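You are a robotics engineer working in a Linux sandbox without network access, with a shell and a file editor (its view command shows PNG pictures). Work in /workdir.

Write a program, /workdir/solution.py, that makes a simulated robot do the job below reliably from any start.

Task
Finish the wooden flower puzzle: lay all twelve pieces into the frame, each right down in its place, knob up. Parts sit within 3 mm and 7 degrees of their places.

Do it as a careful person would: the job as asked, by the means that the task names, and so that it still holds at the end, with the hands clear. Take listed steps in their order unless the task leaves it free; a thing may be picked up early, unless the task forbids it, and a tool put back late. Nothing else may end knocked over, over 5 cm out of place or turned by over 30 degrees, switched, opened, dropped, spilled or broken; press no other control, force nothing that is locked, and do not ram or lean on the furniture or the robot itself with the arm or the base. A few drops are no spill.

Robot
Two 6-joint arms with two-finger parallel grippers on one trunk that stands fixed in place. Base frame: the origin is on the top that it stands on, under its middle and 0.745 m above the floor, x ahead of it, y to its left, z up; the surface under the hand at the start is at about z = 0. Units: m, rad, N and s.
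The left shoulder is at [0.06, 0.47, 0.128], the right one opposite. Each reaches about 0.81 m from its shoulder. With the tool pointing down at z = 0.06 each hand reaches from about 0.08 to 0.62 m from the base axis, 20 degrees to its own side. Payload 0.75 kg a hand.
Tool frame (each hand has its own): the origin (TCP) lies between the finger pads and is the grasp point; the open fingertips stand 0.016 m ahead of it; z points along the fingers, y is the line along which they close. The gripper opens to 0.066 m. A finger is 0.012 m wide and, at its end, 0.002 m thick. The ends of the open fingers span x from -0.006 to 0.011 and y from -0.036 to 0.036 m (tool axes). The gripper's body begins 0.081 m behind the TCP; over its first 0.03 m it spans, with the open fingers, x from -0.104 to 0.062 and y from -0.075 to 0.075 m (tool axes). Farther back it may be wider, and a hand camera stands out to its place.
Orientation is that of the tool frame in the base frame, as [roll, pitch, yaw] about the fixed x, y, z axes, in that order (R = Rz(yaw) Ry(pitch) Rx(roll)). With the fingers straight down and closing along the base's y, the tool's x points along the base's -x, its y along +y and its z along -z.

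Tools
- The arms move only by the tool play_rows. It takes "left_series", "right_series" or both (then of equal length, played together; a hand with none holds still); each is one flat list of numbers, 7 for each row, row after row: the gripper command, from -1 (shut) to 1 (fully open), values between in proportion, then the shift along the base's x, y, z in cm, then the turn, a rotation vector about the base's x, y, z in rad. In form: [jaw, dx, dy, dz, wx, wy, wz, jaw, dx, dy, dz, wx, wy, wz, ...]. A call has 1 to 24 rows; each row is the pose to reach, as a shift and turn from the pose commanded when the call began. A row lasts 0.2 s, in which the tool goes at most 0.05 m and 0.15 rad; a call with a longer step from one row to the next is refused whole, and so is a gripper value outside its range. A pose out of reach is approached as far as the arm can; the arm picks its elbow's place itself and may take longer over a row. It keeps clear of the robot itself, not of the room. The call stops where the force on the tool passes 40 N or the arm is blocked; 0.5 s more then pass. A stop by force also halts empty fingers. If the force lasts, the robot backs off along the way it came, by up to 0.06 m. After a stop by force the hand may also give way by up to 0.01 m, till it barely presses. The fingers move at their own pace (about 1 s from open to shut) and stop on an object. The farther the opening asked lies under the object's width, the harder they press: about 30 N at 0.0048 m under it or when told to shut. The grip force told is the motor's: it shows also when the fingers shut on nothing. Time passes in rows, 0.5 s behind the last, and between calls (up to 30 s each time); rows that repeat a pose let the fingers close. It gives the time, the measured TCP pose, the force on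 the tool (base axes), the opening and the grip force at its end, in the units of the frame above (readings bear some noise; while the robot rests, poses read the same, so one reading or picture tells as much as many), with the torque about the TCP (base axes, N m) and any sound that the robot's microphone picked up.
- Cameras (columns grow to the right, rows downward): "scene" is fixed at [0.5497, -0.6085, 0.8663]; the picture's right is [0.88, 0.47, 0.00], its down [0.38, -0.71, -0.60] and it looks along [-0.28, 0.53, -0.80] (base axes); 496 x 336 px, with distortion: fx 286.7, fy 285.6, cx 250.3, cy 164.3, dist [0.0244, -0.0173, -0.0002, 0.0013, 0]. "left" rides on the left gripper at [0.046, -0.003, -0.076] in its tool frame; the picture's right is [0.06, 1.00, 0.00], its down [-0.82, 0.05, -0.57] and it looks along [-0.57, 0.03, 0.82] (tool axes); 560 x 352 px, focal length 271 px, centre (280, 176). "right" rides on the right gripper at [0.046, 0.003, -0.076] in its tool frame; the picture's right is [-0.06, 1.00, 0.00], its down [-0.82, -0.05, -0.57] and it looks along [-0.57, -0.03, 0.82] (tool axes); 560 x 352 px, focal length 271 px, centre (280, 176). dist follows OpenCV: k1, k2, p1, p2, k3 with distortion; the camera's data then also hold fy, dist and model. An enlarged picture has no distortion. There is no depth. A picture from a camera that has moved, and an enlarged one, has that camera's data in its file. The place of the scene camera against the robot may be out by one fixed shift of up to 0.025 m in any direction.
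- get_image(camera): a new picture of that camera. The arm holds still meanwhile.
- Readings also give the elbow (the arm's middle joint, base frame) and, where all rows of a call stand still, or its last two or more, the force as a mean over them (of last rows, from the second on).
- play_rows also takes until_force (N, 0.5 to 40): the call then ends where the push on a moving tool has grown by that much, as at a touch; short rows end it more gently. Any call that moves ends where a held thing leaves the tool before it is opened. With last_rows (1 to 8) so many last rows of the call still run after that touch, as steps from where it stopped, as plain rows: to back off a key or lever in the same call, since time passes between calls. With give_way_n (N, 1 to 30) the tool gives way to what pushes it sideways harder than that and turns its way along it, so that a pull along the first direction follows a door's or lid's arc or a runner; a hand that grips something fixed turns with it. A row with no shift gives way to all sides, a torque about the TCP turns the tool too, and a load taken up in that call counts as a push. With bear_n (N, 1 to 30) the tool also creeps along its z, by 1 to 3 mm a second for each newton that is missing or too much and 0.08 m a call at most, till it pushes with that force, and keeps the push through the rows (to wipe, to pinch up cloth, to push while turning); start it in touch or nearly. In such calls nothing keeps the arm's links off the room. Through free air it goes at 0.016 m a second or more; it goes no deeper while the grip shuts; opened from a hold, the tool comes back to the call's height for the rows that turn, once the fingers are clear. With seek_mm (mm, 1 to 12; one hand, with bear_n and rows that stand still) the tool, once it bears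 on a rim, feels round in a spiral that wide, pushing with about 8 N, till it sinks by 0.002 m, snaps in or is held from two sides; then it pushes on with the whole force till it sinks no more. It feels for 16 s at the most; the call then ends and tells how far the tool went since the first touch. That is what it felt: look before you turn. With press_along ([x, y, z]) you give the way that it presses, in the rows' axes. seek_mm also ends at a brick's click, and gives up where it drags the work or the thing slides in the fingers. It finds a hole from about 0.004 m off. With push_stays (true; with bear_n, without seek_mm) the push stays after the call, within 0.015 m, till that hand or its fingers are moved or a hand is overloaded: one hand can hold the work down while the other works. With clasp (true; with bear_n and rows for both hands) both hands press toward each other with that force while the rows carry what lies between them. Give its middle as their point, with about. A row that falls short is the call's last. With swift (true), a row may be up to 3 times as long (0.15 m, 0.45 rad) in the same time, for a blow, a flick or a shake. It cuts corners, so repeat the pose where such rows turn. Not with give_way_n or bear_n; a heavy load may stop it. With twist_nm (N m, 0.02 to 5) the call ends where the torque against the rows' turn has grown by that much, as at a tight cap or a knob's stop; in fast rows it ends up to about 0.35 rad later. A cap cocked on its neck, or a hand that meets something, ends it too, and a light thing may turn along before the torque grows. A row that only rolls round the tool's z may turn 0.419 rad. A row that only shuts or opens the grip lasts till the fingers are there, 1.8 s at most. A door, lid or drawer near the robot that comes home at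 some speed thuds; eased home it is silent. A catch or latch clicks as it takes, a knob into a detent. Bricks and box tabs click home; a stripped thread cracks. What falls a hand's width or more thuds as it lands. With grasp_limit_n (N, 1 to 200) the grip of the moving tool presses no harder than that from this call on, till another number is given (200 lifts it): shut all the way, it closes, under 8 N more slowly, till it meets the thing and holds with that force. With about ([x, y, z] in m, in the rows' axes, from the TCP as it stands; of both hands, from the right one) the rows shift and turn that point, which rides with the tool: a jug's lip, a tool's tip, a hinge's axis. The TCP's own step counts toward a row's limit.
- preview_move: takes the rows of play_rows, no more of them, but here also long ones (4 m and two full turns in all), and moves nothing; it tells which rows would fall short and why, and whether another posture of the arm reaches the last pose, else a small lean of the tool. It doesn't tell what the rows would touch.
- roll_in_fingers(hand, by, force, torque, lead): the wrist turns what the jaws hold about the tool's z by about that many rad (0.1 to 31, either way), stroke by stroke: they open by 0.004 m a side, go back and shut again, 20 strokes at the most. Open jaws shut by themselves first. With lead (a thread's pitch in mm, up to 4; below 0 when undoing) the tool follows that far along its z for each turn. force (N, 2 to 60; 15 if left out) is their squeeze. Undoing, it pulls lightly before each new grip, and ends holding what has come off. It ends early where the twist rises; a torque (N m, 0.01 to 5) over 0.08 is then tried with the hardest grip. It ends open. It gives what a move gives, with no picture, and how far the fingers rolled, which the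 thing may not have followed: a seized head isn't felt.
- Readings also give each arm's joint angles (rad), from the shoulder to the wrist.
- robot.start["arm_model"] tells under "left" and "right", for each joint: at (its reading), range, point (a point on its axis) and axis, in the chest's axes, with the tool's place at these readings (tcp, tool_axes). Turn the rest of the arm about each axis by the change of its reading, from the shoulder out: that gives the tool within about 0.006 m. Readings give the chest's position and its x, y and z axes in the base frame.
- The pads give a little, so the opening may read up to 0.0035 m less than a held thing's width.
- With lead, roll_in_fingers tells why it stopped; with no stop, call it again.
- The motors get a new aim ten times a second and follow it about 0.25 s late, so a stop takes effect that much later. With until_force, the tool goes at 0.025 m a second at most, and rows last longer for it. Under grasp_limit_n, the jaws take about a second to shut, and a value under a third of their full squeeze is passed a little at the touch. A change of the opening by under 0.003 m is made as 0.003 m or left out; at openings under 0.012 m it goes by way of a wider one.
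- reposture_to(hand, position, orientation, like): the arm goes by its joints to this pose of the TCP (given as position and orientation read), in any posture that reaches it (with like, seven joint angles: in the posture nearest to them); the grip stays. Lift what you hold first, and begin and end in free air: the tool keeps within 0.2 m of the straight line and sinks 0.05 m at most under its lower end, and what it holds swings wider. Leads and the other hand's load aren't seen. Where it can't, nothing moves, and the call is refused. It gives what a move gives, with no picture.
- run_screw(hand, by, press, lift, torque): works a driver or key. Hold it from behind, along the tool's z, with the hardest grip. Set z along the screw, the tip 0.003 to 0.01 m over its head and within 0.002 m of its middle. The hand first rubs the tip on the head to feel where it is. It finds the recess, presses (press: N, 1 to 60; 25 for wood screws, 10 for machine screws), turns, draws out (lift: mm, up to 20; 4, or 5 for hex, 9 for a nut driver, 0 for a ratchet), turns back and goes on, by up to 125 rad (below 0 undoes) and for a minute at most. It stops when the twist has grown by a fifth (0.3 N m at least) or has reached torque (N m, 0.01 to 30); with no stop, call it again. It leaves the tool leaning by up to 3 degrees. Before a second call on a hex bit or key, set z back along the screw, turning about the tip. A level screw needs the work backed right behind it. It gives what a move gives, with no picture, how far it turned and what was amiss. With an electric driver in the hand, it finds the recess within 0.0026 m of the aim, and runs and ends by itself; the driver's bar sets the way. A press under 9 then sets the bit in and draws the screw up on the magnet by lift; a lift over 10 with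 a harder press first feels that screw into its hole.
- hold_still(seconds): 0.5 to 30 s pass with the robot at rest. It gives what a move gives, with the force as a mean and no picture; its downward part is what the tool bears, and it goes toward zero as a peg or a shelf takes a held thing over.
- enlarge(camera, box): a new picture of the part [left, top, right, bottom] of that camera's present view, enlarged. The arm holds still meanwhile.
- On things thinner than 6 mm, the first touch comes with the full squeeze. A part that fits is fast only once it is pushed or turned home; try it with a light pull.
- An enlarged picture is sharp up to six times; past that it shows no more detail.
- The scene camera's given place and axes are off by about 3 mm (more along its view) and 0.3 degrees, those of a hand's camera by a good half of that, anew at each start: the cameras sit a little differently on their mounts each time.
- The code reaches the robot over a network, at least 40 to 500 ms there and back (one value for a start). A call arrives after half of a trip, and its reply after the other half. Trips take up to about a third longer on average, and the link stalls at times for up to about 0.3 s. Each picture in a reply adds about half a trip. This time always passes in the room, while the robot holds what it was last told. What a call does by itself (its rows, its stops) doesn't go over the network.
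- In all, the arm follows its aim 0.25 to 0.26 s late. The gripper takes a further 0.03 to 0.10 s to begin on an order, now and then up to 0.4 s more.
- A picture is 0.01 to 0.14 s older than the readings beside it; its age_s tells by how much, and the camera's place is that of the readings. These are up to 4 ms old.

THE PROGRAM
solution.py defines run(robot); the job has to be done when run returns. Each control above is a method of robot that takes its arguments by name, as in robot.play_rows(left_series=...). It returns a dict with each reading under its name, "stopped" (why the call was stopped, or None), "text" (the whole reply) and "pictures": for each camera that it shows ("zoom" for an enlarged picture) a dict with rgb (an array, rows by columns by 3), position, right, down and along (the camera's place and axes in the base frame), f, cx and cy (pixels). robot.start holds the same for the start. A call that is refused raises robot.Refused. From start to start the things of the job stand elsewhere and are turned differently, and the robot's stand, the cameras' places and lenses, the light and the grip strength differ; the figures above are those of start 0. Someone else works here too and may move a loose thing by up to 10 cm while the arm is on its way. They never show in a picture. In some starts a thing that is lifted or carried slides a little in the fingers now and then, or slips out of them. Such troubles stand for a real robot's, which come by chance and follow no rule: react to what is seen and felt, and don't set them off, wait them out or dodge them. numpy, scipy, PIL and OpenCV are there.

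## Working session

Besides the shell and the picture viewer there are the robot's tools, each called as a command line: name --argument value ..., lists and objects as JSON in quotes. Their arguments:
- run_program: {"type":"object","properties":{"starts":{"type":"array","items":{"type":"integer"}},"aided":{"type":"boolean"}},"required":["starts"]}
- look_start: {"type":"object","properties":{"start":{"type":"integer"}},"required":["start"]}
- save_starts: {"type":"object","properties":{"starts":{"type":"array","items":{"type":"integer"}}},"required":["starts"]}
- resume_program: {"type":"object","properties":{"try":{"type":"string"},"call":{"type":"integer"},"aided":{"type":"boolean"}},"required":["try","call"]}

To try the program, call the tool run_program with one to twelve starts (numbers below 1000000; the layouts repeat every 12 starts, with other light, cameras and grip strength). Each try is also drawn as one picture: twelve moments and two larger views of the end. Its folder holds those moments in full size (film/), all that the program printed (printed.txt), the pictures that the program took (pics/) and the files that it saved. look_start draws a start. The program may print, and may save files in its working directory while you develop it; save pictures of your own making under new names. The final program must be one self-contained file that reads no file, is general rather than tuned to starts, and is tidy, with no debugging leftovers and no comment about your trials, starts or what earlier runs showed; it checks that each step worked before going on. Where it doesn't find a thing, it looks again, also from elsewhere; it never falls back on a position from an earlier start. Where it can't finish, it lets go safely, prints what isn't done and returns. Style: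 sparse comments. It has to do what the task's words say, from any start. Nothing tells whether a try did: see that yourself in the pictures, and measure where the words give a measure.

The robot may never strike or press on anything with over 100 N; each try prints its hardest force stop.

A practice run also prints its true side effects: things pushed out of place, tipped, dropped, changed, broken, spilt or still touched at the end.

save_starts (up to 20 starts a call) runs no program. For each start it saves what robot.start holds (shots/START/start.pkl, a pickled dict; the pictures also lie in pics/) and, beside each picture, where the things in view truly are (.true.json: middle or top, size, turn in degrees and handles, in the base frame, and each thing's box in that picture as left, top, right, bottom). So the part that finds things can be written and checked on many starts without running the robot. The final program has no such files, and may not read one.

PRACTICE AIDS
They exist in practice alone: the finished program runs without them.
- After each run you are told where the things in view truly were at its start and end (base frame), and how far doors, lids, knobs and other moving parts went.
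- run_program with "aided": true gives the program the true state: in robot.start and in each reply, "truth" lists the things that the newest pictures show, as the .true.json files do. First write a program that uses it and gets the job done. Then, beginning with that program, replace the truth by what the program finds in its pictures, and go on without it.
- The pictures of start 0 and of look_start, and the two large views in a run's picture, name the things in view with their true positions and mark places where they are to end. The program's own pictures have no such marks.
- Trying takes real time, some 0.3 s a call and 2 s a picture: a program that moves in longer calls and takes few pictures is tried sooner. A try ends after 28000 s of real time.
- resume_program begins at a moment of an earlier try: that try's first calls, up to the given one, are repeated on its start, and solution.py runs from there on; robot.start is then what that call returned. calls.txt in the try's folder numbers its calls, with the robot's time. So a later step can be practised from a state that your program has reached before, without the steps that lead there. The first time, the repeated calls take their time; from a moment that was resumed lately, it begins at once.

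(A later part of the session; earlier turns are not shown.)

```bash
cd /workdir && wc -l src/*.py dev/hooks.py && cat src/a_geometry.py src/b_puzzle.py
```

```text
  120 src/a_geometry.py
   85 src/b_puzzle.py
  254 src/c_vision.py
  121 src/d_pieces.py
  223 src/e_arm.py
  169 src/f_scene.py
  127 src/g_plan.py
  448 src/h_job.py
   29 dev/hooks.py
 1576 total
"""Lays the twelve pieces of the wooden flower puzzle into their frame. Lengths are in mm."""
import copy

import cv2
import numpy as np
from numpy.lib.stride_tricks import sliding_window_view
from scipy.optimize import least_squares, linear_sum_assignment, minimize
from scipy.spatial.transform import Rotation


class Setback(Exception):
    """A step did not work out."""


# ---------------------------------------------------------------- poses and polygons


def pose(shift=(0, 0, 0), turn=(0, 0, 0)):
    T = np.eye(4)
    T[:3, :3] = cv2.Rodrigues(np.array(turn, float))[0]
    T[:3, 3] = shift
    return T


def flat(x, y, yaw, z=0.0):
    return pose((x, y, z), (0, 0, yaw))


def inv(T):
    out = np.eye(4)
    out[:3, :3] = T[:3, :3].T
    out[:3, 3] = -T[:3, :3].T @ T[:3, 3]
    return out


def apply(T, points):
    return np.asarray(points, float) @ T[:3, :3].T + T[:3, 3]


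def rotvec(T):
    return Rotation.from_matrix(T[:3, :3]).as_rotvec()


def twist(T):
    return np.r_[T[:3, 3], rotvec(T)]


def difference(A, B):
    """Shift and turn from B to A, in the outer axes."""
    return np.r_[A[:3, 3] - B[:3, 3], rotvec(A @ inv(B))]


def yaw_of(T):
    return np.arctan2(T[1, 0] - T[0, 1], T[0, 0] + T[1, 1])


def tilt_of(T):
    return np.arccos(np.clip(T[2, 2], -1, 1))


def levelled(T, z):
    return flat(T[0, 3], T[1, 3], yaw_of(T), z)


def raised(T, height):
    return pose((0, 0, height)) @ T


def distance(A, B):
    return np.hypot(*(A[:2, 3] - B[:2, 3]))


def wrap(angle, period=2 * np.pi):
    return (angle + period / 2) % period - period / 2


def unit(v):
    return v / np.maximum(np.linalg.norm(v, axis=-1, keepdims=True), 1e-9)


def lift(points, z=0.0):
    return np.c_[points, np.full(len(points), z)]


def put(T, polygon):
    return apply(T, lift(polygon))[:, :2]


def polar(radius, degrees):
    return np.c_[radius * np.cos(np.radians(degrees)), radius * np.sin(np.radians(degrees))]


def outward(tangent):
    return tangent[..., ::-1] * [1, -1]


def shrunk(polygon, by):
    after = outward(unit(np.roll(polygon, -1, 0) - polygon))
    before = np.roll(after, 1, 0)
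    return polygon - by * (before + after) / (1 + (before * after).sum(1, keepdims=True))


def depth_in(polygon, points):
    contour = polygon.astype('f4')
    return np.array([cv2.pointPolygonTest(contour, (float(p[0]), float(p[1])), True) for p in points])


def walk(polygon, step, closed=True, margin=0.8):
    """Points along the sides of a polygon, and their outward normals."""
    points, normals = [], []
    for a, b in zip(polygon, np.roll(polygon, -1, 0) if closed else polygon[1:]):
        length = np.linalg.norm(b - a) - 2 * margin
        if length > 0.3:
            count = max(1, round(length / step))
            for s in margin + (np.arange(count) + 0.5) * length / count:
                points.append(a + unit(b - a) * s)
                normals.append(outward(unit(b - a)))
    return np.array(points), np.array(normals)


# ---------------------------------------------------------------- the puzzle
# Frame axes: origin in the middle of the top face, x toward the flower.
# Piece axes: origin on the top face under the knob, x toward the tip.

FRAME_HEIGHT, RECESS_DEPTH, BOARD_HEIGHT = 18.0, 5.4, 8.0
THICKNESS, CLEARANCE, LINE_INSET, LINE_WIDTH = 7.0, 0.5, 0.72, 0.65
KNOB_HEIGHT, KNOB_NECK, KNOB_RADIUS, KNOB_ROUNDING = 19.7, 8.5, 6.0, 1.6
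FRAME_OUTLINE = np.array([(-140, -105), (140, -105), (140, 105), (-140, 105)], float)
STEMS = [((-3.7, 0), (20, 10.7)), ((-46, -0.3), (-48.8, -17.7)), ((-88.5, -36.7), (-85.5, -45)),
         ((-78.2, -59.7), (-69.8, -68.3)), ((-18.5, -14), (9.5, -31.5))]
CLOUDS = [(-123.5, 90.5, 14, 4.9), (-106.3, 86.3, 17, 5.8), (106.7, 94.8, 11.3, 3.9), (120.7, 90.6, 12.8, 4.4),
          (102.7, -69.5, 29.7, 6.5)]


def colour(*rgb):
    return np.log(np.array(rgb, float) + 20)


CREAM, PEACH, PINK, CLOUD = colour(235, 226, 212), colour(228, 180, 140), colour(232, 122, 148), colour(238, 234, 224)
FLOOR, WALL, INK, TABLE = colour(215, 185, 130), colour(135, 100, 60), colour(90, 70, 60), colour(150, 152, 147)
LINE, KNOB, AROUND = colour(70, 60, 45), colour(175, 125, 85), colour(160, 140, 110)
PAINT = {'yellow': colour(215, 185, 55), 'orange': colour(225, 135, 70), 'green': colour(90, 160, 80),
         'brown': colour(150, 92, 58)}


def wave(x):
    return -16.8 + 2.9 * np.sin(x * np.pi / 20)


def print_colour(points):
    k = np.clip(points[:, 1:2] / 105, 0, 1)
    return np.where(points[:, 1:2] < wave(points[:, :1]), PINK, CREAM * (1 - k) + PEACH * k)


class Kind:
    """A shape of piece: the dark line printed round its face, other prints, and its places in the frame."""

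    def __init__(self, name, paint, line, places, marks=(), dots=(), symmetry=1):
        self.name, self.paint, self.line, self.places = name, paint, line, places
        self.marks, self.dots, self.symmetry = np.array(marks, float), dots, symmetry
        self.outline = shrunk(line, -LINE_INSET)
        self.radius = np.linalg.norm(self.outline, axis=1).max()

    def recess(self, place):
        return put(place, shrunk(self.outline, -CLEARANCE))


def seat(x, y, degrees):
    return flat(x, y, np.radians(degrees), THICKNESS - RECESS_DEPTH)


def mirrored(x, y):
    return np.array([(a, -b) for a, b in zip(x, y)] + [(a, b) for a, b in zip(x[::-1], y[::-1]) if b], float)


def leaf(name, place, x, y):
    length = x[-1] - x[0] + 0.95
    veins = [((x[0] + 1, 0), (0.52 * length, 0))]
    veins += [((at * length, 0), ((at + 0.148) * length, side * 0.56 * max(y))) for at in (-0.3, -0.1, 0.1) for side in (-1, 1)]
    return Kind(name, 'green', mirrored(x, y), [place], veins)


FLOWER = seat(72.08, 36.04, 22.0)
PETAL = Kind('petal', 'yellow', mirrored([-17.9, 0.4, 9.6, 16.31, 22.01], [9.93, 20.53, 17.63, 10.6, 0]),
             [FLOWER @ flat(0, 0, k * np.pi / 3) @ pose((37.2, 0, 0)) for k in range(6)],
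             [((8.9, 4.9), (13.95, 5.9)), ((10.0, 0), (16.9, 0)), ((8.9, -4.9), (13.95, -5.9))])
MIDDLE = Kind('middle', 'orange', polar(19.92, np.arange(30, 390, 60)), [FLOWER], dots=polar(12.35, np.arange(0, 360, 30)),
              symmetry=6)
STALK = Kind('stalk', 'brown', np.array([
    (39.12, 1.25), (11.76, 4.98), (-15.92, 6.13), (-43.2, 4.18), (-69.59, -1.23), (-69.61, -16.35), (-43.5, -9.72),
    (-15.68, -6.38), (11.58, -6.28), (39.7, -8.81), (65.17, -13.12), (65.18, -4.51)]), [seat(-60.78, -33.84, 38.95)])
LEAVES = [leaf('large leaf', seat(-29.03, -73.04, -8.0), [-35.99, -30.92, -21.61, -7.8, 8.4, 27.94, 50.27],
               [3.57, 10.57, 16.24, 18.99, 17.48, 11.1, 0.46]),
          leaf('long leaf', seat(-98.9, -4.14, 108.0), [-32.79, -28.3, -19.68, -7.13, 7.86, 25.51, 45.76],
               [2.62, 7.64, 12.06, 14.05, 12.85, 8.16, 0.15]),
          leaf('broad leaf', seat(-41.92, 26.02, 80.0), [-25.1, -21.56, -15.18, -5.45, 5.9, 19.65, 35.11],
               [3.52, 9.78, 14.94, 17.48, 16.08, 10.07, 0.42]),
          leaf('small leaf', seat(29.97, -40.0, -20.0), [-20.87, -18.05, -12.59, -4.63, 4.82, 16.23, 29.4],
               [2.35, 6.6, 10.22, 11.97, 11.01, 6.91, 0.05])]
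KINDS = LEAVES + [STALK, PETAL, MIDDLE]
LOBE = shrunk(PETAL.outline, -CLEARANCE / 2)[1:7]
RECESSES = [k.recess(k.places[0]) for k in LEAVES + [STALK]]
RECESSES.append(shrunk(np.vstack([put(T, LOBE) for T in PETAL.places]), -CLEARANCE / 2))
```

```bash
cd /workdir && cat src/c_vision.py src/d_pieces.py
```

```text
# ---------------------------------------------------------------- fitting edge models to pictures


class Edges:
    """Edge samples. Going along its normal, each has a colour step at `first` and another at `second`.
    The second step of a wall shows only when the wall faces the camera."""

    FIELDS = ('first', 'second', 'normal', 'tangent', 'before', 'between', 'after', 'wall', 'weight')

    def __init__(self, first, second, normal, before, between, after, wall=False, weight=1.0, tangent=None):
        count = len(first)
        self.first, self.second = first, second
        self.normal = normal if normal.shape[1] == 3 else lift(normal)
        self.tangent = np.cross((0, 0, 1), self.normal) if tangent is None else np.broadcast_to(tangent, (count, 3))
        self.before, self.between, self.after = (np.broadcast_to(c, (count, 3)) for c in (before, between, after))
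        self.wall, self.weight = np.broadcast_to(wall, count), np.broadcast_to(weight, count)

    @staticmethod
    def join(parts):
        return Edges(**{name: np.concatenate([getattr(p, name) for p in parts]) for name in Edges.FIELDS})

    def only(self, keep):
        return Edges(**{name: getattr(self, name)[keep] for name in Edges.FIELDS})

    def moved(self, T):
        out = self.only(slice(None))
        out.first, out.second = apply(T, self.first), apply(T, self.second)
        out.normal, out.tangent = self.normal @ T[:3, :3].T, self.tangent @ T[:3, :3].T
        return out


def stroke(points, normals, width, ground, ink):
    return Edges(lift(points - width / 2 * normals), lift(points + width / 2 * normals), normals, ground, ink, ground)


def frame_edges():
    points, normals = walk(FRAME_OUTLINE, 5)
    parts = [Edges(lift(points), lift(points, -FRAME_HEIGHT), normals, print_colour(points), WALL, TABLE, True, 0.0)]
    for recess in RECESSES:
        points, normals = walk(recess, 3)
        parts.append(Edges(lift(points), lift(points, -RECESS_DEPTH), -normals, print_colour(points), WALL, FLOOR, True))
    x = np.arange(-138, 139, 3.0)
    points, normals = np.c_[x, wave(x)], unit(np.c_[wave(x - 0.5) - wave(x + 0.5), np.ones(len(x))])
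    clear = np.all([depth_in(recess, points) < -3 for recess in RECESSES], 0)
    parts.append(Edges(lift(points), lift(points), normals, PINK, CREAM, CREAM).only(clear))
    for stem in STEMS:
        points, normals = walk(np.array(stem), 3, False, 2)
        parts.append(stroke(points, normals, 2.1, print_colour(points), INK))
    for x, y, a, b in CLOUDS:
        ring = polar(1.0, np.linspace(0, 360, int(1.5 * a), endpoint=False))
        points = ring * (a, b) + (x, y)
        clear = np.all([np.hypot(*((points - c[:2]) / np.add(c[2:], 1.5)).T) > 1 for c in CLOUDS if c[0] != x], 0)
        ground = print_colour(points)
        parts.append(Edges(lift(points), lift(points), unit(ring / (a, b)), CLOUD, ground, ground).only(clear))
    return Edges.join(parts)


FRAME_EDGES = frame_edges()
FINGER_BLADE = np.array([(8.3, 0, 16.6), (8.3, 2.2, 16.6), (-2.3, 0, 16.6), (-2.3, 2.2, 16.6), (19, 0, -28), (-16, 0, -60),
                         (19, 45, -28), (-16, 45, -60)], float)


class View:
    """A picture, with the camera's pose in the world and the part of it that the fingers leave free."""

    def __init__(self, picture, camera, mount, opening):
        self.rgb, self.f = picture['rgb'], picture['f']
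        self.centre = np.array([picture['cx'], picture['cy']]) - 0.5
        self.camera, self.zoom = camera, picture['f'] / 271
        self.log = np.log(self.rgb.astype('f4') + 20)
        self.blurs = {}
        self.free = np.zeros(self.rgb.shape[:2], 'u1')
        self.free[2:-2, 2:-2] = 1
        for side in (-1, 1):
            self.hide(self.free, apply(inv(mount), (FINGER_BLADE + (0, opening / 2, 0)) * (1, side, 1)), 3 * self.zoom)

    def but(self, **changes):
        other = copy.copy(self)
        vars(other).update(changes)
        return other

    def pixels(self, points):
        return self.f * points[..., :2] / np.maximum(points[..., 2:], 3) + self.centre

    def hide(self, mask, points, margin):
        hull = cv2.convexHull(np.clip(self.pixels(points), -2e4, 2e4).round().astype('i4'))
        cv2.fillConvexPoly(mask, hull, 0)
        cv2.polylines(mask, [hull], True, 0, int(2 * margin + 1))

    def blurred(self, sigma):
        if sigma not in self.blurs:
            self.blurs[sigma] = cv2.GaussianBlur(self.log, (0, 0), sigma)
        return self.blurs[sigma]

    def on_plane(self, pixels, z):
        rays = lift((np.atleast_2d(pixels) - self.centre) / self.f, 1.0) @ self.camera[:3, :3].T
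        return self.camera[:3, 3] + rays * (z - self.camera[2, 3]) / np.minimum(rays[:, 2:], -0.05)

    def sees(self, points):
        points = apply(inv(self.camera), points)
        return (points[:, 2] > 20) & (sample(self.free, self.pixels(points)[None], True)[0] > 0)


def sample(image, pixels, nearest=False):
    pixels = np.ascontiguousarray(pixels, 'f4')
    return cv2.remap(image, pixels, None, cv2.INTER_NEAREST if nearest else cv2.INTER_LINEAR, borderMode=cv2.BORDER_REPLICATE)


def responses(view, edges, T, reach, sigma):
    """How well the picture shows each visible edge sample at each offset along its normal. T is in camera axes."""
    X = apply(T, edges.first)
    at = view.pixels(X)
    seen = np.flatnonzero((X[:, 2] > 20) & (sample(view.free, at[None], True)[0] > 0))
    if len(seen) < 6:
        return None
    X, at, R = X[seen], at[seen], T[:3, :3].T
    along = unit(view.pixels(X + 0.1 * edges.tangent[seen] @ R) - at)
    across = outward(along)
    across *= np.sign(((view.pixels(X + 0.1 * edges.normal[seen] @ R) - at) * across).sum(1, keepdims=True))
    gap = ((view.pixels(apply(T, edges.second[seen])) - at) * across).sum(1)
    hidden = (edges.wall[seen] & (gap <= 0))[:, None]
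    gap = np.maximum(gap, 0)
    step1 = np.where(hidden, edges.after[seen], edges.between[seen]) - edges.before[seen]
    step2 = np.where(hidden, 0, edges.after[seen] - edges.between[seen]) * edges.weight[seen, None]
    spacing = 0.6 * sigma
    count = int(np.ceil(reach / spacing)) + 2
    offsets = np.arange(-count, count + 1) * spacing
    image, aside = view.blurred(sigma), 1.2 * sigma * along[:, None]
    response = 0
    for step, shift in ((step1, 0 * gap), (step2, gap)):
        where = at[:, None] + (offsets + shift[:, None])[..., None] * across[:, None]
        profile = np.einsum('ndc,nc->nd', sample(image, where - aside) + sample(image, where + aside), step)
        response = response + 1.2 * (profile[:, 2:] - profile[:, :-2])
    overlap = np.exp(-0.35 * (gap / sigma) ** 2)
    size = np.sqrt(np.maximum((step1 ** 2 + step2 ** 2 + 2 * overlap[:, None] * step1 * step2).sum(1), 0.02))
    offsets = offsets[1:-1]
    response *= sample(view.free, at[:, None] + offsets[:, None] * across[:, None], True)
    return seen, X, across, offsets, response / (size * (0.5 * size + 0.05))[:, None]


def nearest_peaks(offsets, response, reach):
    inner = response[:, 1:-1]
    quality = np.tanh(inner) * ((inner > response[:, :-2]) & (inner >= response[:, 2:]))
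    best = np.argmax(quality / (1 + (offsets[1:-1] / reach) ** 2), 1)
    rows = np.arange(len(best))
    a, b, c = (response[rows, best + k] for k in range(3))
    between = np.clip(0.5 * (a - c) / np.minimum(a - 2 * b + c, -1e-9), -1, 1)
    return offsets[best + 1] + (offsets[1] - offsets[0]) * between, np.clip(quality[rows, best], 0, 1)


class Fit:
    """A pose, the share of the visible edge samples that agree with it, and their number."""

    def __init__(self, T, score=0.0, count=0):
        self.T, self.score, self.count = T, score, count


def best_of(fits):
    return max(fits, key=lambda f: f.score, default=Fit(None))


def seen_from(edges, T):
    """A model may depend on where the camera is. T is its pose in camera axes."""
    return edges(inv(T)[:3, 3]) if callable(edges) else edges


def matches(view, edges, T, reach, sigma):
    """For each visible edge sample: how it moves with the pose, how far off its edge is, and how clear that is."""
    T = inv(view.camera) @ T
    model = seen_from(edges, T)
    found = responses(view, model, T, reach, sigma)
    if found is None:
        return np.zeros((0, 6)), [], []
    seen, X, across, offsets, response = found
    pull = np.c_[across, -(across * X[:, :2]).sum(1) / X[:, 2]] * view.f / X[:, 2:] @ T[:3, :3]
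    return (np.c_[pull, np.cross(model.first[seen], pull)], *nearest_peaks(offsets, response, reach))


def fit(views, edges, guess, stages, spread, prior=None):
    """Moves a model onto the edges in some pictures. Stages are (reach, blur) in pixels; spread is how far the pose
    may lie from the prior, in the model's own axes."""
    T, prior, stiffness = guess, guess if prior is None else prior, np.diag(1 / np.square(spread))
    for reach, sigma in stages:
        J, offset, quality = map(np.concatenate, zip(*(matches(view, edges, T, reach, sigma) for view in views)))
        if not len(J):
            return Fit(guess)
        home, x = stiffness @ twist(inv(T) @ prior), np.zeros(6)
        for tolerance in np.geomspace(0.7 * reach, max(0.4, 0.12 * reach), 6):
            weight = (quality / (1 + ((offset - J @ x) / tolerance) ** 2) / (0.5 * sigma)) ** 2
            x = np.linalg.solve(J.T @ (J * weight[:, None]) + stiffness, J.T @ (weight * offset) + home)
        T = T @ pose(x[:3], x[3:])
    agree = quality * np.exp(-((offset - J @ x) / sigma) ** 2)
    return Fit(T, agree.mean(), len(agree))


def narrowing(reach):
    """Stages of a fit that starts this many pixels off."""
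    return [(r, max(0.8, round(r / 5, 1))) for r in (reach, 0.7 * reach, 0.5 * reach, 0.35 * reach) if r > 3] + [(3, 0.8), (2, 0.8)]


def slide(view, edges, guesses, reach, sigma):
    """Shifts each guess across the picture to where most of its edges fit; returns these poses, best first."""
    steps = np.arange(-reach, reach + 1e-6, 0.7 * sigma)
    shifts = np.stack(np.meshgrid(steps, steps), -1).reshape(-1, 2)
    out = []
    for guess in guesses:
        T = inv(view.camera) @ guess
        found = responses(view, seen_from(edges, T), T, 1.42 * reach, sigma)
        if found is not None:
            seen, X, across, offsets, response = found
            index = np.rint((across @ shifts.T - offsets[0]) / (offsets[1] - offsets[0])).astype(int)
            scores = np.take_along_axis(np.clip(np.tanh(response), 0, 1), index, 1).sum(0) / (len(seen) + 10)
            middle = X.mean(0)
            target = middle + np.r_[shifts[scores.argmax()] * middle[2] / view.f, 0]
            out.append((scores.max(), view.camera @ pose(turn=np.cross(unit(middle), unit(target))) @ T))
    return [T for _, T in sorted(out, key=lambda item: -item[0])]


# ---------------------------------------------------------------- finding the frame


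def refit_frame(view, edges, guess, reach=36, turn=0.14):
    """Fits the frame with the camera's pose in doubt. The reach is in pixels."""
    about = [view.camera @ pose(turn=(0, 0, a)) @ inv(view.camera) @ guess for a in np.arange(-turn, turn + 1e-6, 0.035)]
    stages = [(16, 2.5), (12, 2.0), (8, 1.5), (5, 1.0), (3, 0.8), (2, 0.8)]
    return best_of(fit([view], edges, T, stages, (50, 50, 50, 0.3, 0.3, 0.3)) for T in slide(view, edges, about, reach, 2.5)[:3])


def find_frame(view, edges):
    """Searches the whole picture for the frame by its pink band."""
    cell, half = 4.0, 45
    x, y = np.meshgrid(np.arange(-100, 800, cell), np.arange(-500, 500, cell))
    ground = np.c_[x.ravel(), y.ravel(), np.full(x.size, FRAME_HEIGHT)]
    pixels = view.pixels(apply(inv(view.camera), ground)).reshape(*x.shape, 2)
    r, g, b = cv2.split(sample(view.blurred(1.0), pixels))
    pink = np.where((r + b - 2 * g > 0.13) & (b - g > 0.03), 1.0, -1.0).astype('f4') * sample(view.free, pixels, True)
    local = np.stack(np.meshgrid(*[np.arange(-half, half + 1) * cell] * 2), -1).reshape(-1, 2)
    inside = depth_in(FRAME_OUTLINE, local)
    band = (inside > 0) & (local[:, 1] < wave(local[:, 0])) & np.all([depth_in(p, local) < 0 for p in RECESSES], 0)
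    template = np.where(band, 1.0, np.where(inside > -12, -0.1, 0)).reshape(2 * half + 1, -1).astype('f4')
    found = []
    for degrees in range(0, 360, 6):
        turned = cv2.warpAffine(template, cv2.getRotationMatrix2D((half, half), -degrees, 1), template.shape)
        scores = cv2.filter2D(pink + 0.6 * np.abs(pink), -1, turned, borderType=cv2.BORDER_CONSTANT)
        k = scores.argmax()
        found.append((scores.max(), flat(*ground[k, :2], np.radians(degrees), FRAME_HEIGHT)))
    found.sort(key=lambda item: -item[0])
    guesses = []
    for score, T in found:
        if score > max(60, 0.7 * found[0][0]) and all(abs(wrap(yaw_of(T) - yaw_of(G))) > 0.3 for G in guesses):
            guesses.append(T)
    return best_of(refit_frame(view, edges, T, 24 * view.zoom) for T in guesses[:4])


# ---------------------------------------------------------------- finding the pieces


def face_edges(kind, sunk=False):
    """The print on a piece. Round a sunk piece, the gap widens the dark line."""
    paint = PAINT[kind.paint]
    points, normals = walk(kind.line, 1.5 + kind.radius / 60, margin=0.6)
    half = LINE_WIDTH / 2 * normals
    parts = [Edges(lift(points - half), lift(points + half + 0.7 * sunk * normals), normals, paint, LINE, AROUND, weight=1 - sunk / 2)]
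    parts += [stroke(*walk(mark, 3, False), LINE_WIDTH, paint, LINE) for mark in kind.marks]
    for dot in kind.dots:
        normals = unit(np.array([dot, outward(dot)]))
        parts.append(stroke(np.array([dot, dot]), normals, 2.2, paint, LINE))
    return Edges.join(parts)


def behind_knob(points, eye, margin=0.7):
    """Which points the knob hides from the eye, in the piece's axes."""
    rays = eye - points
    top = np.clip((KNOB_HEIGHT - points[:, 2]) / np.maximum(rays[:, 2], 1), 0, 1)
    s = np.clip(-(points[:, :2] * rays[:, :2]).sum(1) / np.maximum((rays[:, :2] ** 2).sum(1), 1e-9), 0, top)
    return np.linalg.norm(points[:, :2] + s[:, None] * rays[:, :2], axis=1) < KNOB_RADIUS + margin


def knob_edges(kind, eye):
    """The silhouette of the knob's head against the paint."""
    away, round_top = np.degrees(np.arctan2(-eye[1], -eye[0])), np.linspace(-90, 90, 13)
    far, near = polar(1.0, away + round_top), polar(1.0, away + np.linspace(105, 255, 6))
    steep = np.arctan2(np.hypot(*eye[:2]), eye[2]) * np.cos(np.radians(round_top))[:, None]
    top = np.c_[far * (KNOB_RADIUS - KNOB_ROUNDING * (1 - np.cos(steep))), KNOB_HEIGHT - KNOB_ROUNDING * (1 - np.sin(steep))]
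    rim = np.r_[top, lift(near * KNOB_RADIUS, KNOB_NECK)]
    sides = np.array([(*far[k] * KNOB_RADIUS, z) for k in (0, -1) for z in (10, 13, 16)])
    paint = PAINT[kind.paint]
    return Edges.join([Edges(rim, rim, np.r_[far, near], KNOB, paint, paint),
                       Edges(sides, sides, unit(sides[:, :2]), KNOB, paint, paint, tangent=(0, 0, 1))])


def piece_edges(kind, knob=True, sunk=False):
    face = face_edges(kind, sunk)

    def model(eye):
        visible = face.only(~behind_knob(face.first, eye))
        return Edges.join([visible, knob_edges(kind, eye)]) if knob else visible
    return model


TINT = {'green': np.array([-1.0, 1.3, -0.3]), 'yellow': np.array([0.2, 0.6, -0.8]), 'orange': np.array([1.0, -0.3, -0.7]),
        'brown': np.array([1.0, -1.0, -0.3])}
EDGES = {kind: piece_edges(kind) for kind in KINDS}
FACES = {kind: piece_edges(kind, knob=False) for kind in KINDS}
SUNK = {kind: piece_edges(kind, sunk=True) for kind in KINDS}
SUNK_FACES = {kind: face_edges(kind, sunk=True) for kind in KINDS}


def scan(view, kind, point, reach):
    """Level poses near a point at which the kind's printed lines fit the picture, best first."""
    reach, half = int(reach), int(reach + kind.radius + 3)
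    x, y = np.meshgrid(*[np.arange(-half, half + 1.0)] * 2)
    X = apply(inv(view.camera), point + np.stack([x, y, 0 * x], -1))
    where = view.pixels(X)
    patch = sample(view.blurred(max(0.3, round(0.6 * view.f / X[half, half, 2], 1))), where)
    free = cv2.erode(sample(view.free, where, True), np.ones((3, 3), 'u1'))
    light, tint = patch[..., :2].mean(2), cv2.GaussianBlur(patch @ TINT[kind.paint].astype('f4'), (0, 0), 1.0)
    xx, xy, yy = (cv2.Sobel(light, -1, *order) / 4 for order in ((2, 0), (1, 1), (0, 2)))
    dx, dy = (cv2.Sobel(tint, -1, *order) / 8 for order in ((1, 0), (0, 1)))
    c, s = polar(1.0, np.arange(16) * 22.5).T[..., None, None].astype('f4')
    ridge = np.tanh(np.maximum(c * c * xx + 2 * c * s * xy + s * s * yy, 0) / 0.15)
    border = np.tanh(np.maximum(-c * dx - s * dy, 0) / 0.06)
    windows = sliding_window_view(np.r_[0.5 * (ridge + border), ridge] * free, (2 * reach + 1,) * 2, (1, 2))
    parts = [walk(kind.line, kind.radius / 12)] + [walk(mark, kind.radius / 12, False) for mark in kind.marks]
    points, normals = (np.concatenate(p) for p in zip(*parts))
    layer, facing = 16 * (np.arange(len(points)) >= len(parts[0][0])), np.arctan2(normals[:, 1], normals[:, 0])
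    found = []
    for yaw in np.arange(0, 2 * np.pi / kind.symmetry, 1.8 / kind.radius):
        u, v = np.rint(put(flat(0, 0, yaw), points)).astype(int).T + half - reach
        scores = windows[layer + np.rint((facing + yaw) * 8 / np.pi).astype(int) % 16, v, u].mean(0)
        row, column = np.unravel_index(scores.argmax(), scores.shape)
        found.append((scores.max(), flat(point[0] + column - reach, point[1] + row - reach, yaw, point[2])))
    return sorted(found, key=lambda item: -item[0])


def fit_piece(view, kind, guess, reach=3.0, spread=(6, 6, 4, 0.2, 0.2, 0.2)):
    """Fits the face, then the knob too, from several tilts. The reach is in mm."""
    scale = view.f / apply(inv(view.camera), guess[:3, 3])[2]
    face = fit([view], FACES[kind], guess, narrowing(reach * scale), spread)
    best = fit([view], EDGES[kind], face.T, narrowing(2 * scale), spread, prior=guess)
    for tip in polar(0.28, np.arange(0, 360, 60)):
        if 0.2 < best.score < 0.55:
            start = levelled(face.T, face.T[2, 3]) @ pose(turn=(*tip, 0))
            best = best_of([best, fit([view], EDGES[kind], start, narrowing(reach * scale), spread)])
    return best


def search_piece(view, kind, point, reach=14.0, tries=3):
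    """The best fit of a kind at any turn, with its knob near a point."""
    found, starts = scan(view, kind, point, reach), []
    for score, T in found:
        apart = all(abs(wrap(yaw_of(T) - yaw_of(S), 2 * np.pi / kind.symmetry)) * kind.radius > 7 for S in starts)
        if apart and score > max(0.12, 0.8 * found[0][0]) and len(starts) < tries:
            starts.append(T)
    return best_of(fit_piece(view, kind, T) for T in starts)


def paint_spots(view):
    """Where patches of the pieces' paints, of about their size, lie on the table."""
    r, g, b = cv2.split(view.blurred(1.0))
    around = cv2.medianBlur(np.ascontiguousarray(view.rgb[..., 1]), 41)
    masks = {'green': (g - r > 0.07) & (g - b > 0.15),
             'yellow': (g - b - 1.2 * (r - g) > 0.32) & (g - r < 0.05),
             'orange': (r - g > 0.15) & (r - b > 0.62) & (g - b < 3.2 * (r - g)),
             'brown': (r - g > 0.19) & (g - b > 0.1) & (r - b < 0.85) & (g < np.log(around + 20.0) - 0.12)}
    for paint, mask in masks.items():
        mask = cv2.morphologyEx(mask * view.free, cv2.MORPH_OPEN, np.ones((3, 3), 'u1'))
        mask = cv2.morphologyEx(mask, cv2.MORPH_CLOSE, np.ones((7, 7), 'u1'))
        for contour in cv2.findContours(mask, cv2.RETR_EXTERNAL, cv2.CHAIN_APPROX_NONE)[0]:
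            ground = view.on_plane(contour[:, 0], BOARD_HEIGHT + THICKNESS)
            shape = cv2.moments(ground[:, :2].astype('f4'))
            if 200 < shape['m00'] < 4500:
                yield paint, np.array([shape['m10'] / shape['m00'], shape['m01'] / shape['m00'], ground[0, 2]])
```

```bash
cd /workdir && cat src/e_arm.py src/f_scene.py
```

```text
# ---------------------------------------------------------------- the arms

JOINTS = [0, 1, 3, 4, 5, 6]
FRICTION = np.array([4, 13, 9, 3, 4.5, 3.5]) * 1e-3
OPEN = 66.0
DOWN = pose(turn=(0, np.pi, 0))


def hand_pose(point, yaw, lean=0.0):
    """The tool pointing down at a point; its camera looks along yaw, and a lean tips the fingers that way too."""
    return pose(point, (0, 0, yaw)) @ pose(turn=(0, -lean, 0)) @ DOWN


def camera_pose(picture):
    T = np.eye(4)
    T[:3, :3] = Rotation.from_matrix(np.array([picture[k] for k in ('right', 'down', 'along')]).T).as_matrix()
    T[:3, 3] = 1000 * np.array(picture['position'])
    return T


def angle_about(axis, u, v):
    return np.arctan2(axis @ np.cross(u, v), u @ v - (u @ axis) * (v @ axis))


class Arm:
    """Poses are true ones: the joints stand `offset` from their readings, and the readings trail the command by
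    `sag` plus friction."""

    def __init__(self, robot, side):
        self.robot, self.side = robot, side
        self.sign = 1 if side == 'left' else -1
        model = robot.start['arm_model'][side]
        chest = pose(1000 * np.array(robot.start['chest position']))
        self.at, self.limits = np.array(model['at'])[JOINTS], np.array(model['range'])[JOINTS]
        self.points = apply(chest, 1000 * np.array(model['point'])[JOINTS])
        self.axes = unit(np.array(model['axis'])[JOINTS])
        self.home = chest @ pose(1000 * np.array(model['tcp']), Rotation.from_matrix(np.array(model['tool_axes']).T).as_rotvec())
        self.offset, self.sag = np.zeros(6), np.zeros(6)
        self.read(robot.start)
        self.command, self.jaw = self.q.copy(), OPEN
        self.first_picture = robot.start['pictures'][side]
        self.read_mount = inv(self.fk(self.q)) @ camera_pose(self.first_picture)
        self.mount, self.sightings = self.read_mount, []

    def fk(self, q, jacobian=False):
        T, axes, points = np.eye(4), [], []
        for axis, point, angle in zip(self.axes, self.points, q - self.at):
            axes.append(T[:3, :3] @ axis)
            points.append(T[:3, :3] @ point + T[:3, 3])
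            link = pose(turn=axis * angle)
            link[:3, 3] = point - link[:3, :3] @ point
            T = T @ link
        T = T @ self.home
        return (T, np.r_[np.cross(axes, T[:3, 3] - np.array(points)).T, np.transpose(axes)]) if jacobian else T

    def polish(self, T, q, rounds=2):
        for _ in range(rounds):
            now, J = self.fk(q, True)
            q = q + np.linalg.solve(J, difference(T, now))
        return q

    def ik(self, T):
        """Joint angles with the elbow up and the wrist bent down, or None."""
        shoulder, elbow, wrist = self.points[[1, 2, 4]]
        axes, G = self.axes, T @ inv(self.home)
        target = apply(G, wrist) - shoulder
        upper, fore = elbow - shoulder, wrist - elbow
        cosine = (target @ target - upper @ upper - fore @ fore) / (2 * np.linalg.norm(upper) * np.linalg.norm(fore))
        if abs(cosine) > 0.995:
            return None
        d = np.zeros(6)
        d[2] = np.arccos(cosine) - angle_about(axes[2], upper, fore)
        d[0] = angle_about(axes[0], wrist - shoulder, target)
        R = pose(turn=axes[0] * d[0])[:3, :3]
        bend = pose(turn=axes[2] * d[2])[:3, :3]
        d[1] = angle_about(axes[1], upper + bend @ fore, R.T @ target)
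        rest = (R @ pose(turn=axes[1] * d[1])[:3, :3] @ bend).T @ G[:3, :3]
        d[3] = angle_about(axes[3], axes[5], rest @ axes[5])
        rest = pose(turn=-axes[3] * d[3])[:3, :3] @ rest
        d[4] = angle_about(axes[4], axes[5], rest @ axes[5])
        rest = pose(turn=-axes[4] * d[4])[:3, :3] @ rest
        d[5] = angle_about(axes[5], axes[4], rest @ axes[4])
        return self.polish(T, wrap(self.at + d), 1)

    def joints_for(self, T, margin=0.03):
        """The readings at which the tool is truly at T, or None if that is out of reach."""
        q = self.ik(T)
        if q is None:
            return None
        q = q - self.offset
        q[5] = wrap(q[5])
        within = np.all((q > self.limits[:, 0] + margin) & (q < self.limits[:, 1] - margin))
        return q if within and 0.4 + margin < q[2] < 2.75 and abs(q[3]) < 1.3 and q[4] > 0.3 else None

    def read(self, reply):
        T = pose(1000 * np.array(reply[self.side + '_position']),
                 Rotation.from_euler('xyz', reply[self.side + '_orientation']).as_rotvec())
        self.q = self.polish(T, np.array(reply[self.side + '_joint angles'])[JOINTS])
        self.opening = 1000 * reply[self.side + '_gripper_width']
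        self.upward_force = reply[self.side + '_wrist_force'][2]

    @property
    def tool(self):
        return self.fk(self.q + self.offset)

    def play(self, commands):
        """Plays joint commands as rows."""
        for first in range(0, len(commands), 20):
            rows, start = [], self.fk(self.command)
            for q in commands[first:first + 20]:
                step = difference(self.fk(q), start)
                rows += [2 * self.jaw / OPEN - 1, *(step[:3] / 10), *step[3:]]
            try:
                reply = self.robot.play_rows(**{self.side + '_series': [float(v) for v in rows]})
            except self.robot.Refused as refusal:
                raise Setback(f'a move was refused: {refusal}')
            self.read(reply)
            self.command = np.array(q)
            if reply['stopped'] or 'out of reach' in reply['text']:
                self.command = self.q + self.sag
                raise Setback(f'a move was cut short: {reply["stopped"] or "out of reach"}')

    def drive(self, path):
        """Follows a path of readings, leading each moving joint by its friction."""
        before, commands = self.q, []
        for a, b in zip([before] + path, path):
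            heading = np.sign(b - a) * (np.abs(b - a) > 1e-3)
            commands.append(b + self.sag + heading * FRICTION)
        self.play(self.bridged(commands))
        lag = self.command - self.q
        moved = (np.abs(self.q - before) > 0.004) & (heading != 0)
        self.sag = np.where(moved, 0.3 * self.sag + 0.7 * (lag - heading * FRICTION), self.sag)
        self.sag = np.clip(self.sag, lag - 1.3 * FRICTION, lag + 1.3 * FRICTION)

    def bridged(self, commands):
        out, last = [], self.command
        for q in commands:
            step = difference(self.fk(q), self.fk(last))
            count = int(max(np.linalg.norm(step[:3]) / 46, np.linalg.norm(step[3:]) / 0.14)) + 1
            out += [last + (q - last) * k / count for k in range(1, count + 1)]
            last = q
        return out

    def line(self, start, end, pace=35.0):
        """Readings along a straight line of the tool, which turns as the joints do."""
        A, B = self.fk(start), self.fk(end)
        turning = sum(np.linalg.norm(rotvec(self.fk(start + (end - start) * (k + 0.25)) @ inv(self.fk(start + (end - start) * k))))
                      for k in np.arange(0, 1, 0.25))
        count = int(max(np.linalg.norm(B[:3, 3] - A[:3, 3]) / pace, turning / 0.13)) + 1
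        path = []
        for k in np.arange(1, count + 1) / count:
            q = start + (end - start) * k
            T = self.fk(q)
            T[:3, 3] = A[:3, 3] + (B[:3, 3] - A[:3, 3]) * k
            straight = self.polish(T, q, 3)
            path.append(straight if np.abs(straight - q).max() < 0.8 and 0.35 < straight[2] < 2.8 else q)
        return path

    def move(self, *poses, pace=35.0):
        path = [self.q]
        for T in poses:
            q = self.joints_for(T, 0.0)
            if q is None:
                raise Setback('a pose is out of reach')
            path += self.line(path[-1], q, pace)
        self.drive(path[1:] + path[-1:])

    def rise(self, height):
        for share in (1.0, 0.6, 0.3):
            if self.joints_for(raised(self.tool, share * height), 0.0) is not None:
                return self.move(raised(self.tool, share * height), pace=12)

    def settle(self, T, within):
        """Corrects the pose by the readings."""
        for _ in range(4):
            error, q = difference(T, self.tool), self.joints_for(T, 0.0)
            if q is not None and (np.linalg.norm(error[:3]) > within or np.linalg.norm(error[3:]) > 0.015 * within):
                self.drive(self.line(self.q, q))

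    def nudge(self, step, wrist=(0, 0, 0)):
        """Adds a small shift and turn to the command, and a shift in x, y and yaw that the wrist makes alone."""
        J = self.fk(self.command, True)[1]
        q = self.command + np.linalg.solve(J, step)
        q[3:] += np.linalg.solve(J[[0, 1, 5], 3:], wrist)
        self.play(self.bridged([q]))

    def grip(self, opening):
        self.jaw = opening
        self.play([self.command])

    @property
    def holds_knob(self):
        return self.jaw == 0 and 7 < self.opening < 15

    def look(self, box=None):
        reply = self.robot.get_image(camera=self.side) if box is None else self.robot.enlarge(camera=self.side, box=box)
        picture = reply['pictures'][self.side if box is None else 'zoom']
        self.q = self.polish(camera_pose(picture) @ inv(self.read_mount), self.q)
        return View(picture, self.tool @ self.mount, self.mount, self.opening)

    def sight(self):
        """The camera's whole field from here, without a picture."""
        return View(self.first_picture, self.tool @ self.mount, self.mount, self.opening)


def calibrate(arms, frame):
    """Fits joint offsets, camera mounts and the frame's place to the arms' sightings of it.
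    Returns that place and the largest misfit."""
    def misfit(x):
        where, errors = flat(*x[24:], FRAME_HEIGHT), []
        for arm, own in zip(arms, x[:24].reshape(2, 12)):
            to_tool = inv(arm.read_mount @ pose(own[6:9], own[9:]))
            errors += [difference(where @ camera @ to_tool, arm.fk(q + own[:6])) for q, camera in arm.sightings]
        return np.r_[(np.array(errors) / [0.4, 0.4, 0.4, 0.002, 0.002, 0.002]).ravel(), (x - start) / spread]

    start = np.r_[np.zeros(24), frame[:2, 3], yaw_of(frame)]
    spread = np.r_[[0.03, 0.01, 0.01, 0.06, 0.04, 0.08, 1.5, 1.5, 1.5, 0.003, 0.003, 0.003] * 2, 50, 50, 0.3]
    solved = least_squares(misfit, start, x_scale=spread, loss='soft_l1')
    for arm, own in zip(arms, solved.x[:24].reshape(2, 12)):
        arm.offset, arm.mount = own[:6], arm.read_mount @ pose(own[6:9], own[9:])
    return flat(*solved.x[24:], FRAME_HEIGHT), 0.4 * np.abs(solved.fun[:-len(start)]).max()


# ---------------------------------------------------------------- what lies where


class Piece:
    """A loose piece; trust says how well it was seen."""

    def __init__(self, kind, T, trust):
        self.kind, self.T, self.trust = kind, T, trust


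class Slot:
    """A place in the frame. `filled` is the pose, in frame axes, of the piece seated in it."""

    def __init__(self, kind, place):
        self.kind, self.place, self.filled, self.checked, self.tried = kind, place, None, False, []

    def seats(self, T):
        """Whether a piece at T, in frame axes, lies right down in this place."""
        off = inv(self.place) @ T
        turned = wrap(yaw_of(off), 2 * np.pi / self.kind.symmetry)
        return np.hypot(*off[:2, 3]) < 2.0 and abs(turned) < 0.085 and abs(off[2, 3]) < 1.6 and tilt_of(off) < 0.05


def knob_points(margin=0.0):
    ring = polar(KNOB_RADIUS + margin, np.arange(0, 360, 45))
    return np.r_[lift(ring), lift(ring, KNOB_HEIGHT)]


def body_points(kind, margin=0.0):
    outline = shrunk(kind.outline, -margin)
    return np.r_[lift(outline), lift(outline, -THICKNESS)]


def border(kind, T, step=2.0):
    """Points along the outline of a piece at T."""
    return put(T, np.r_[kind.outline, walk(kind.outline, step)[0]])


def trust_in(kind, found):
    """A fit's score, less for a piece that shows only in part."""
    whole = len(EDGES[kind](np.array([0, 0, 300.0])).first)
    return found.score * min(1.0, 0.15 + found.count / whole)


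def identify(view, paint, point, reach=0.0):
    """The kind of that paint that fits best near a point, and its fit."""
    fits = [(kind, search_piece(view, kind, point, max(reach, 0.6 * kind.radius), 2)) for kind in KINDS if kind.paint == paint]
    return max(fits, key=lambda item: trust_in(*item))


def box_round(view, points):
    """A box for enlarge that takes in these points, at most sixfold."""
    pixels = np.clip(view.pixels(apply(inv(view.camera), points)), 0, (560, 352))
    low, high = pixels.min(0), pixels.max(0)
    half = np.array([280, 176]) * np.clip(((high - low) / (560, 352)).max(), 1 / 6, 1)
    middle = np.clip((low + high) / 2, half, (560, 352) - half)
    return [int(v) for v in np.r_[middle - half, middle + half].round()]


class Scene:
    def __init__(self):
        self.frame, self.loose, self.dismissed = None, [], []
        self.slots = [Slot(kind, place) for kind in KINDS for place in kind.places]

    def filled(self):
        return [slot for slot in self.slots if slot.filled is not None]

    def empty(self, kind=None):
        return [slot for slot in self.slots if slot.filled is None and kind in (None, slot.kind)]

    def neighbours(self, slot):
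        flower = (PETAL, MIDDLE)
        return [other for other in self.filled()
                if other is not slot and slot.kind in flower and other.kind in flower and distance(other.place, slot.place) < 40]

    def over_frame(self, point):
        return depth_in(FRAME_OUTLINE, apply(inv(self.frame), [point]))[0] > 0

    def on_frame(self):
        return [piece for piece in self.loose if self.over_frame(piece.T[:3, 3])]

    def edges(self):
        """The frame's edges that still show, and the lines on the pieces in it."""
        keep = np.ones(len(FRAME_EDGES.first), bool)
        for slot in self.filled():
            keep &= depth_in(put(slot.filled, slot.kind.outline), FRAME_EDGES.first) < -2.5
        return Edges.join([FRAME_EDGES.only(keep)] + [SUNK_FACES[s.kind].moved(s.filled) for s in self.filled()])

    def masked(self, view, frame, held=None, but=None):
        """The view without the knobs in the frame, the loose pieces on it and the held one."""
        free, to_camera = view.free.copy(), inv(view.camera)
        for slot in self.filled():
            if slot is not but:
                view.hide(free, apply(to_camera @ frame @ slot.filled, knob_points(1)), 0)
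        for piece in self.on_frame() + [held] * (held is not None):
            for points in (body_points(piece.kind, 1), knob_points(1)):
                view.hide(free, apply(to_camera @ piece.T, points), 0)
        return view.but(free=free)

    def track(self, view, held=None, wide=True):
        """Updates the frame's pose, as this view has it. False if it isn't near where it was."""
        edges, guesses = self.edges(), [self.frame]
        if wide:
            guesses += [levelled(T, FRAME_HEIGHT) for T in [refit_frame(self.masked(view, self.frame, held), edges, self.frame, 44).T]
                        if T is not None]
        stages = narrowing(3 * view.f / (view.camera[2, 3] - FRAME_HEIGHT))
        found = best_of(fit([self.masked(view, T, held)], edges, T, stages, (3, 3, 2, 0.006, 0.006, 0.01), levelled(T, FRAME_HEIGHT))
                        for T in guesses)
        note('track', round(found.score, 2), found.count, difference(found.T, self.frame) * K)
        if found.score > 0.4 and found.count > 40:
            self.frame = found.T
        return self.frame is found.T

    def record(self, kind, T, trust):
        """Adds a sighting of a loose piece, in place of weaker ones at that spot."""
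        if any(distance(self.frame @ slot.filled, T) < 15 for slot in self.filled()):
            return
        trust *= 0.7 ** sum(distance(other, T) < 30 for other in self.dismissed)
        rivals = [p for p in self.loose if distance(p.T, T) < (40 if p.kind is kind is STALK else 22)]
        if trust > 0.3 and all(p.trust < trust for p in rivals):
            self.loose = [p for p in self.loose if p not in rivals] + [Piece(kind, T, trust)]

    def spot_pieces(self, view):
        for paint, point in paint_spots(view):
            if not (-50 < point[0] < 700 and abs(point[1]) < 750 and np.linalg.norm(point - view.camera[:3, 3]) < 520):
                continue
            if self.over_frame(point):
                point = view.on_plane(view.pixels(apply(inv(view.camera), point)), FRAME_HEIGHT + 4)[0]
            if all(distance(pose(point), self.frame @ s.filled) > 0.5 * s.kind.radius for s in self.filled()):
                kind, found = identify(view, paint, point)
                if found.T is not None:
                    self.record(kind, found.T, trust_in(kind, found))

    def leads(self, kind):
        """The best sightings of a kind, as many as there are places left for it."""
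        return sorted((p for p in self.loose if p.kind is kind), key=lambda p: -p.trust)[:len(self.empty(kind))]

    def aim(self, slot):
        """The pose over a slot with the most room all round, and that room."""
        points = border(slot.kind, np.eye(4))
        recess = RECESSES[min(KINDS.index(slot.kind), len(RECESSES) - 1)]
        others = [put(other.filled, other.kind.outline) for other in self.neighbours(slot)]

        def shifted(x):
            return slot.place @ flat(x[0], x[1], x[2] / slot.kind.radius)

        def room(x):
            at = put(shifted(x), points)
            return min([depth_in(recess, at).min()] + [-depth_in(other, at).max() for other in others])

        best = minimize(lambda x: 0.15 * np.linalg.norm(x * (1, 1, 2)) - min(room(x), 1.1), np.zeros(3), method='Nelder-Mead',
                        options={'initial_simplex': np.r_[np.zeros((1, 3)), -0.5 * np.eye(3)], 'xatol': 0.03, 'fatol': 0.01})
        return shifted(best.x), room(best.x)

    def intruder(self, slot):
        """The neighbour that reaches farthest into a slot."""
        return max(self.neighbours(slot), key=lambda s: depth_in(put(s.filled, s.kind.outline), border(slot.kind, slot.place)).max())

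    def unseat(self, slot):
        T, slot.filled = self.frame @ slot.filled, None
        self.loose.append(Piece(slot.kind, T, 1.0))

    def obstacles(self, but=None):
        """Knobs and the frame's rim, as points (x, y, z, radius)."""
        knobs = [p.T for p in self.loose if p is not but and p.trust > 0.45] + [self.frame @ s.filled for s in self.filled()]
        rim = apply(self.frame, lift(walk(FRAME_OUTLINE, 8)[0]))
        return np.array([(*apply(T, (0, 0, KNOB_HEIGHT)), KNOB_RADIUS) for T in knobs] + [(*p, 0) for p in rim])
```

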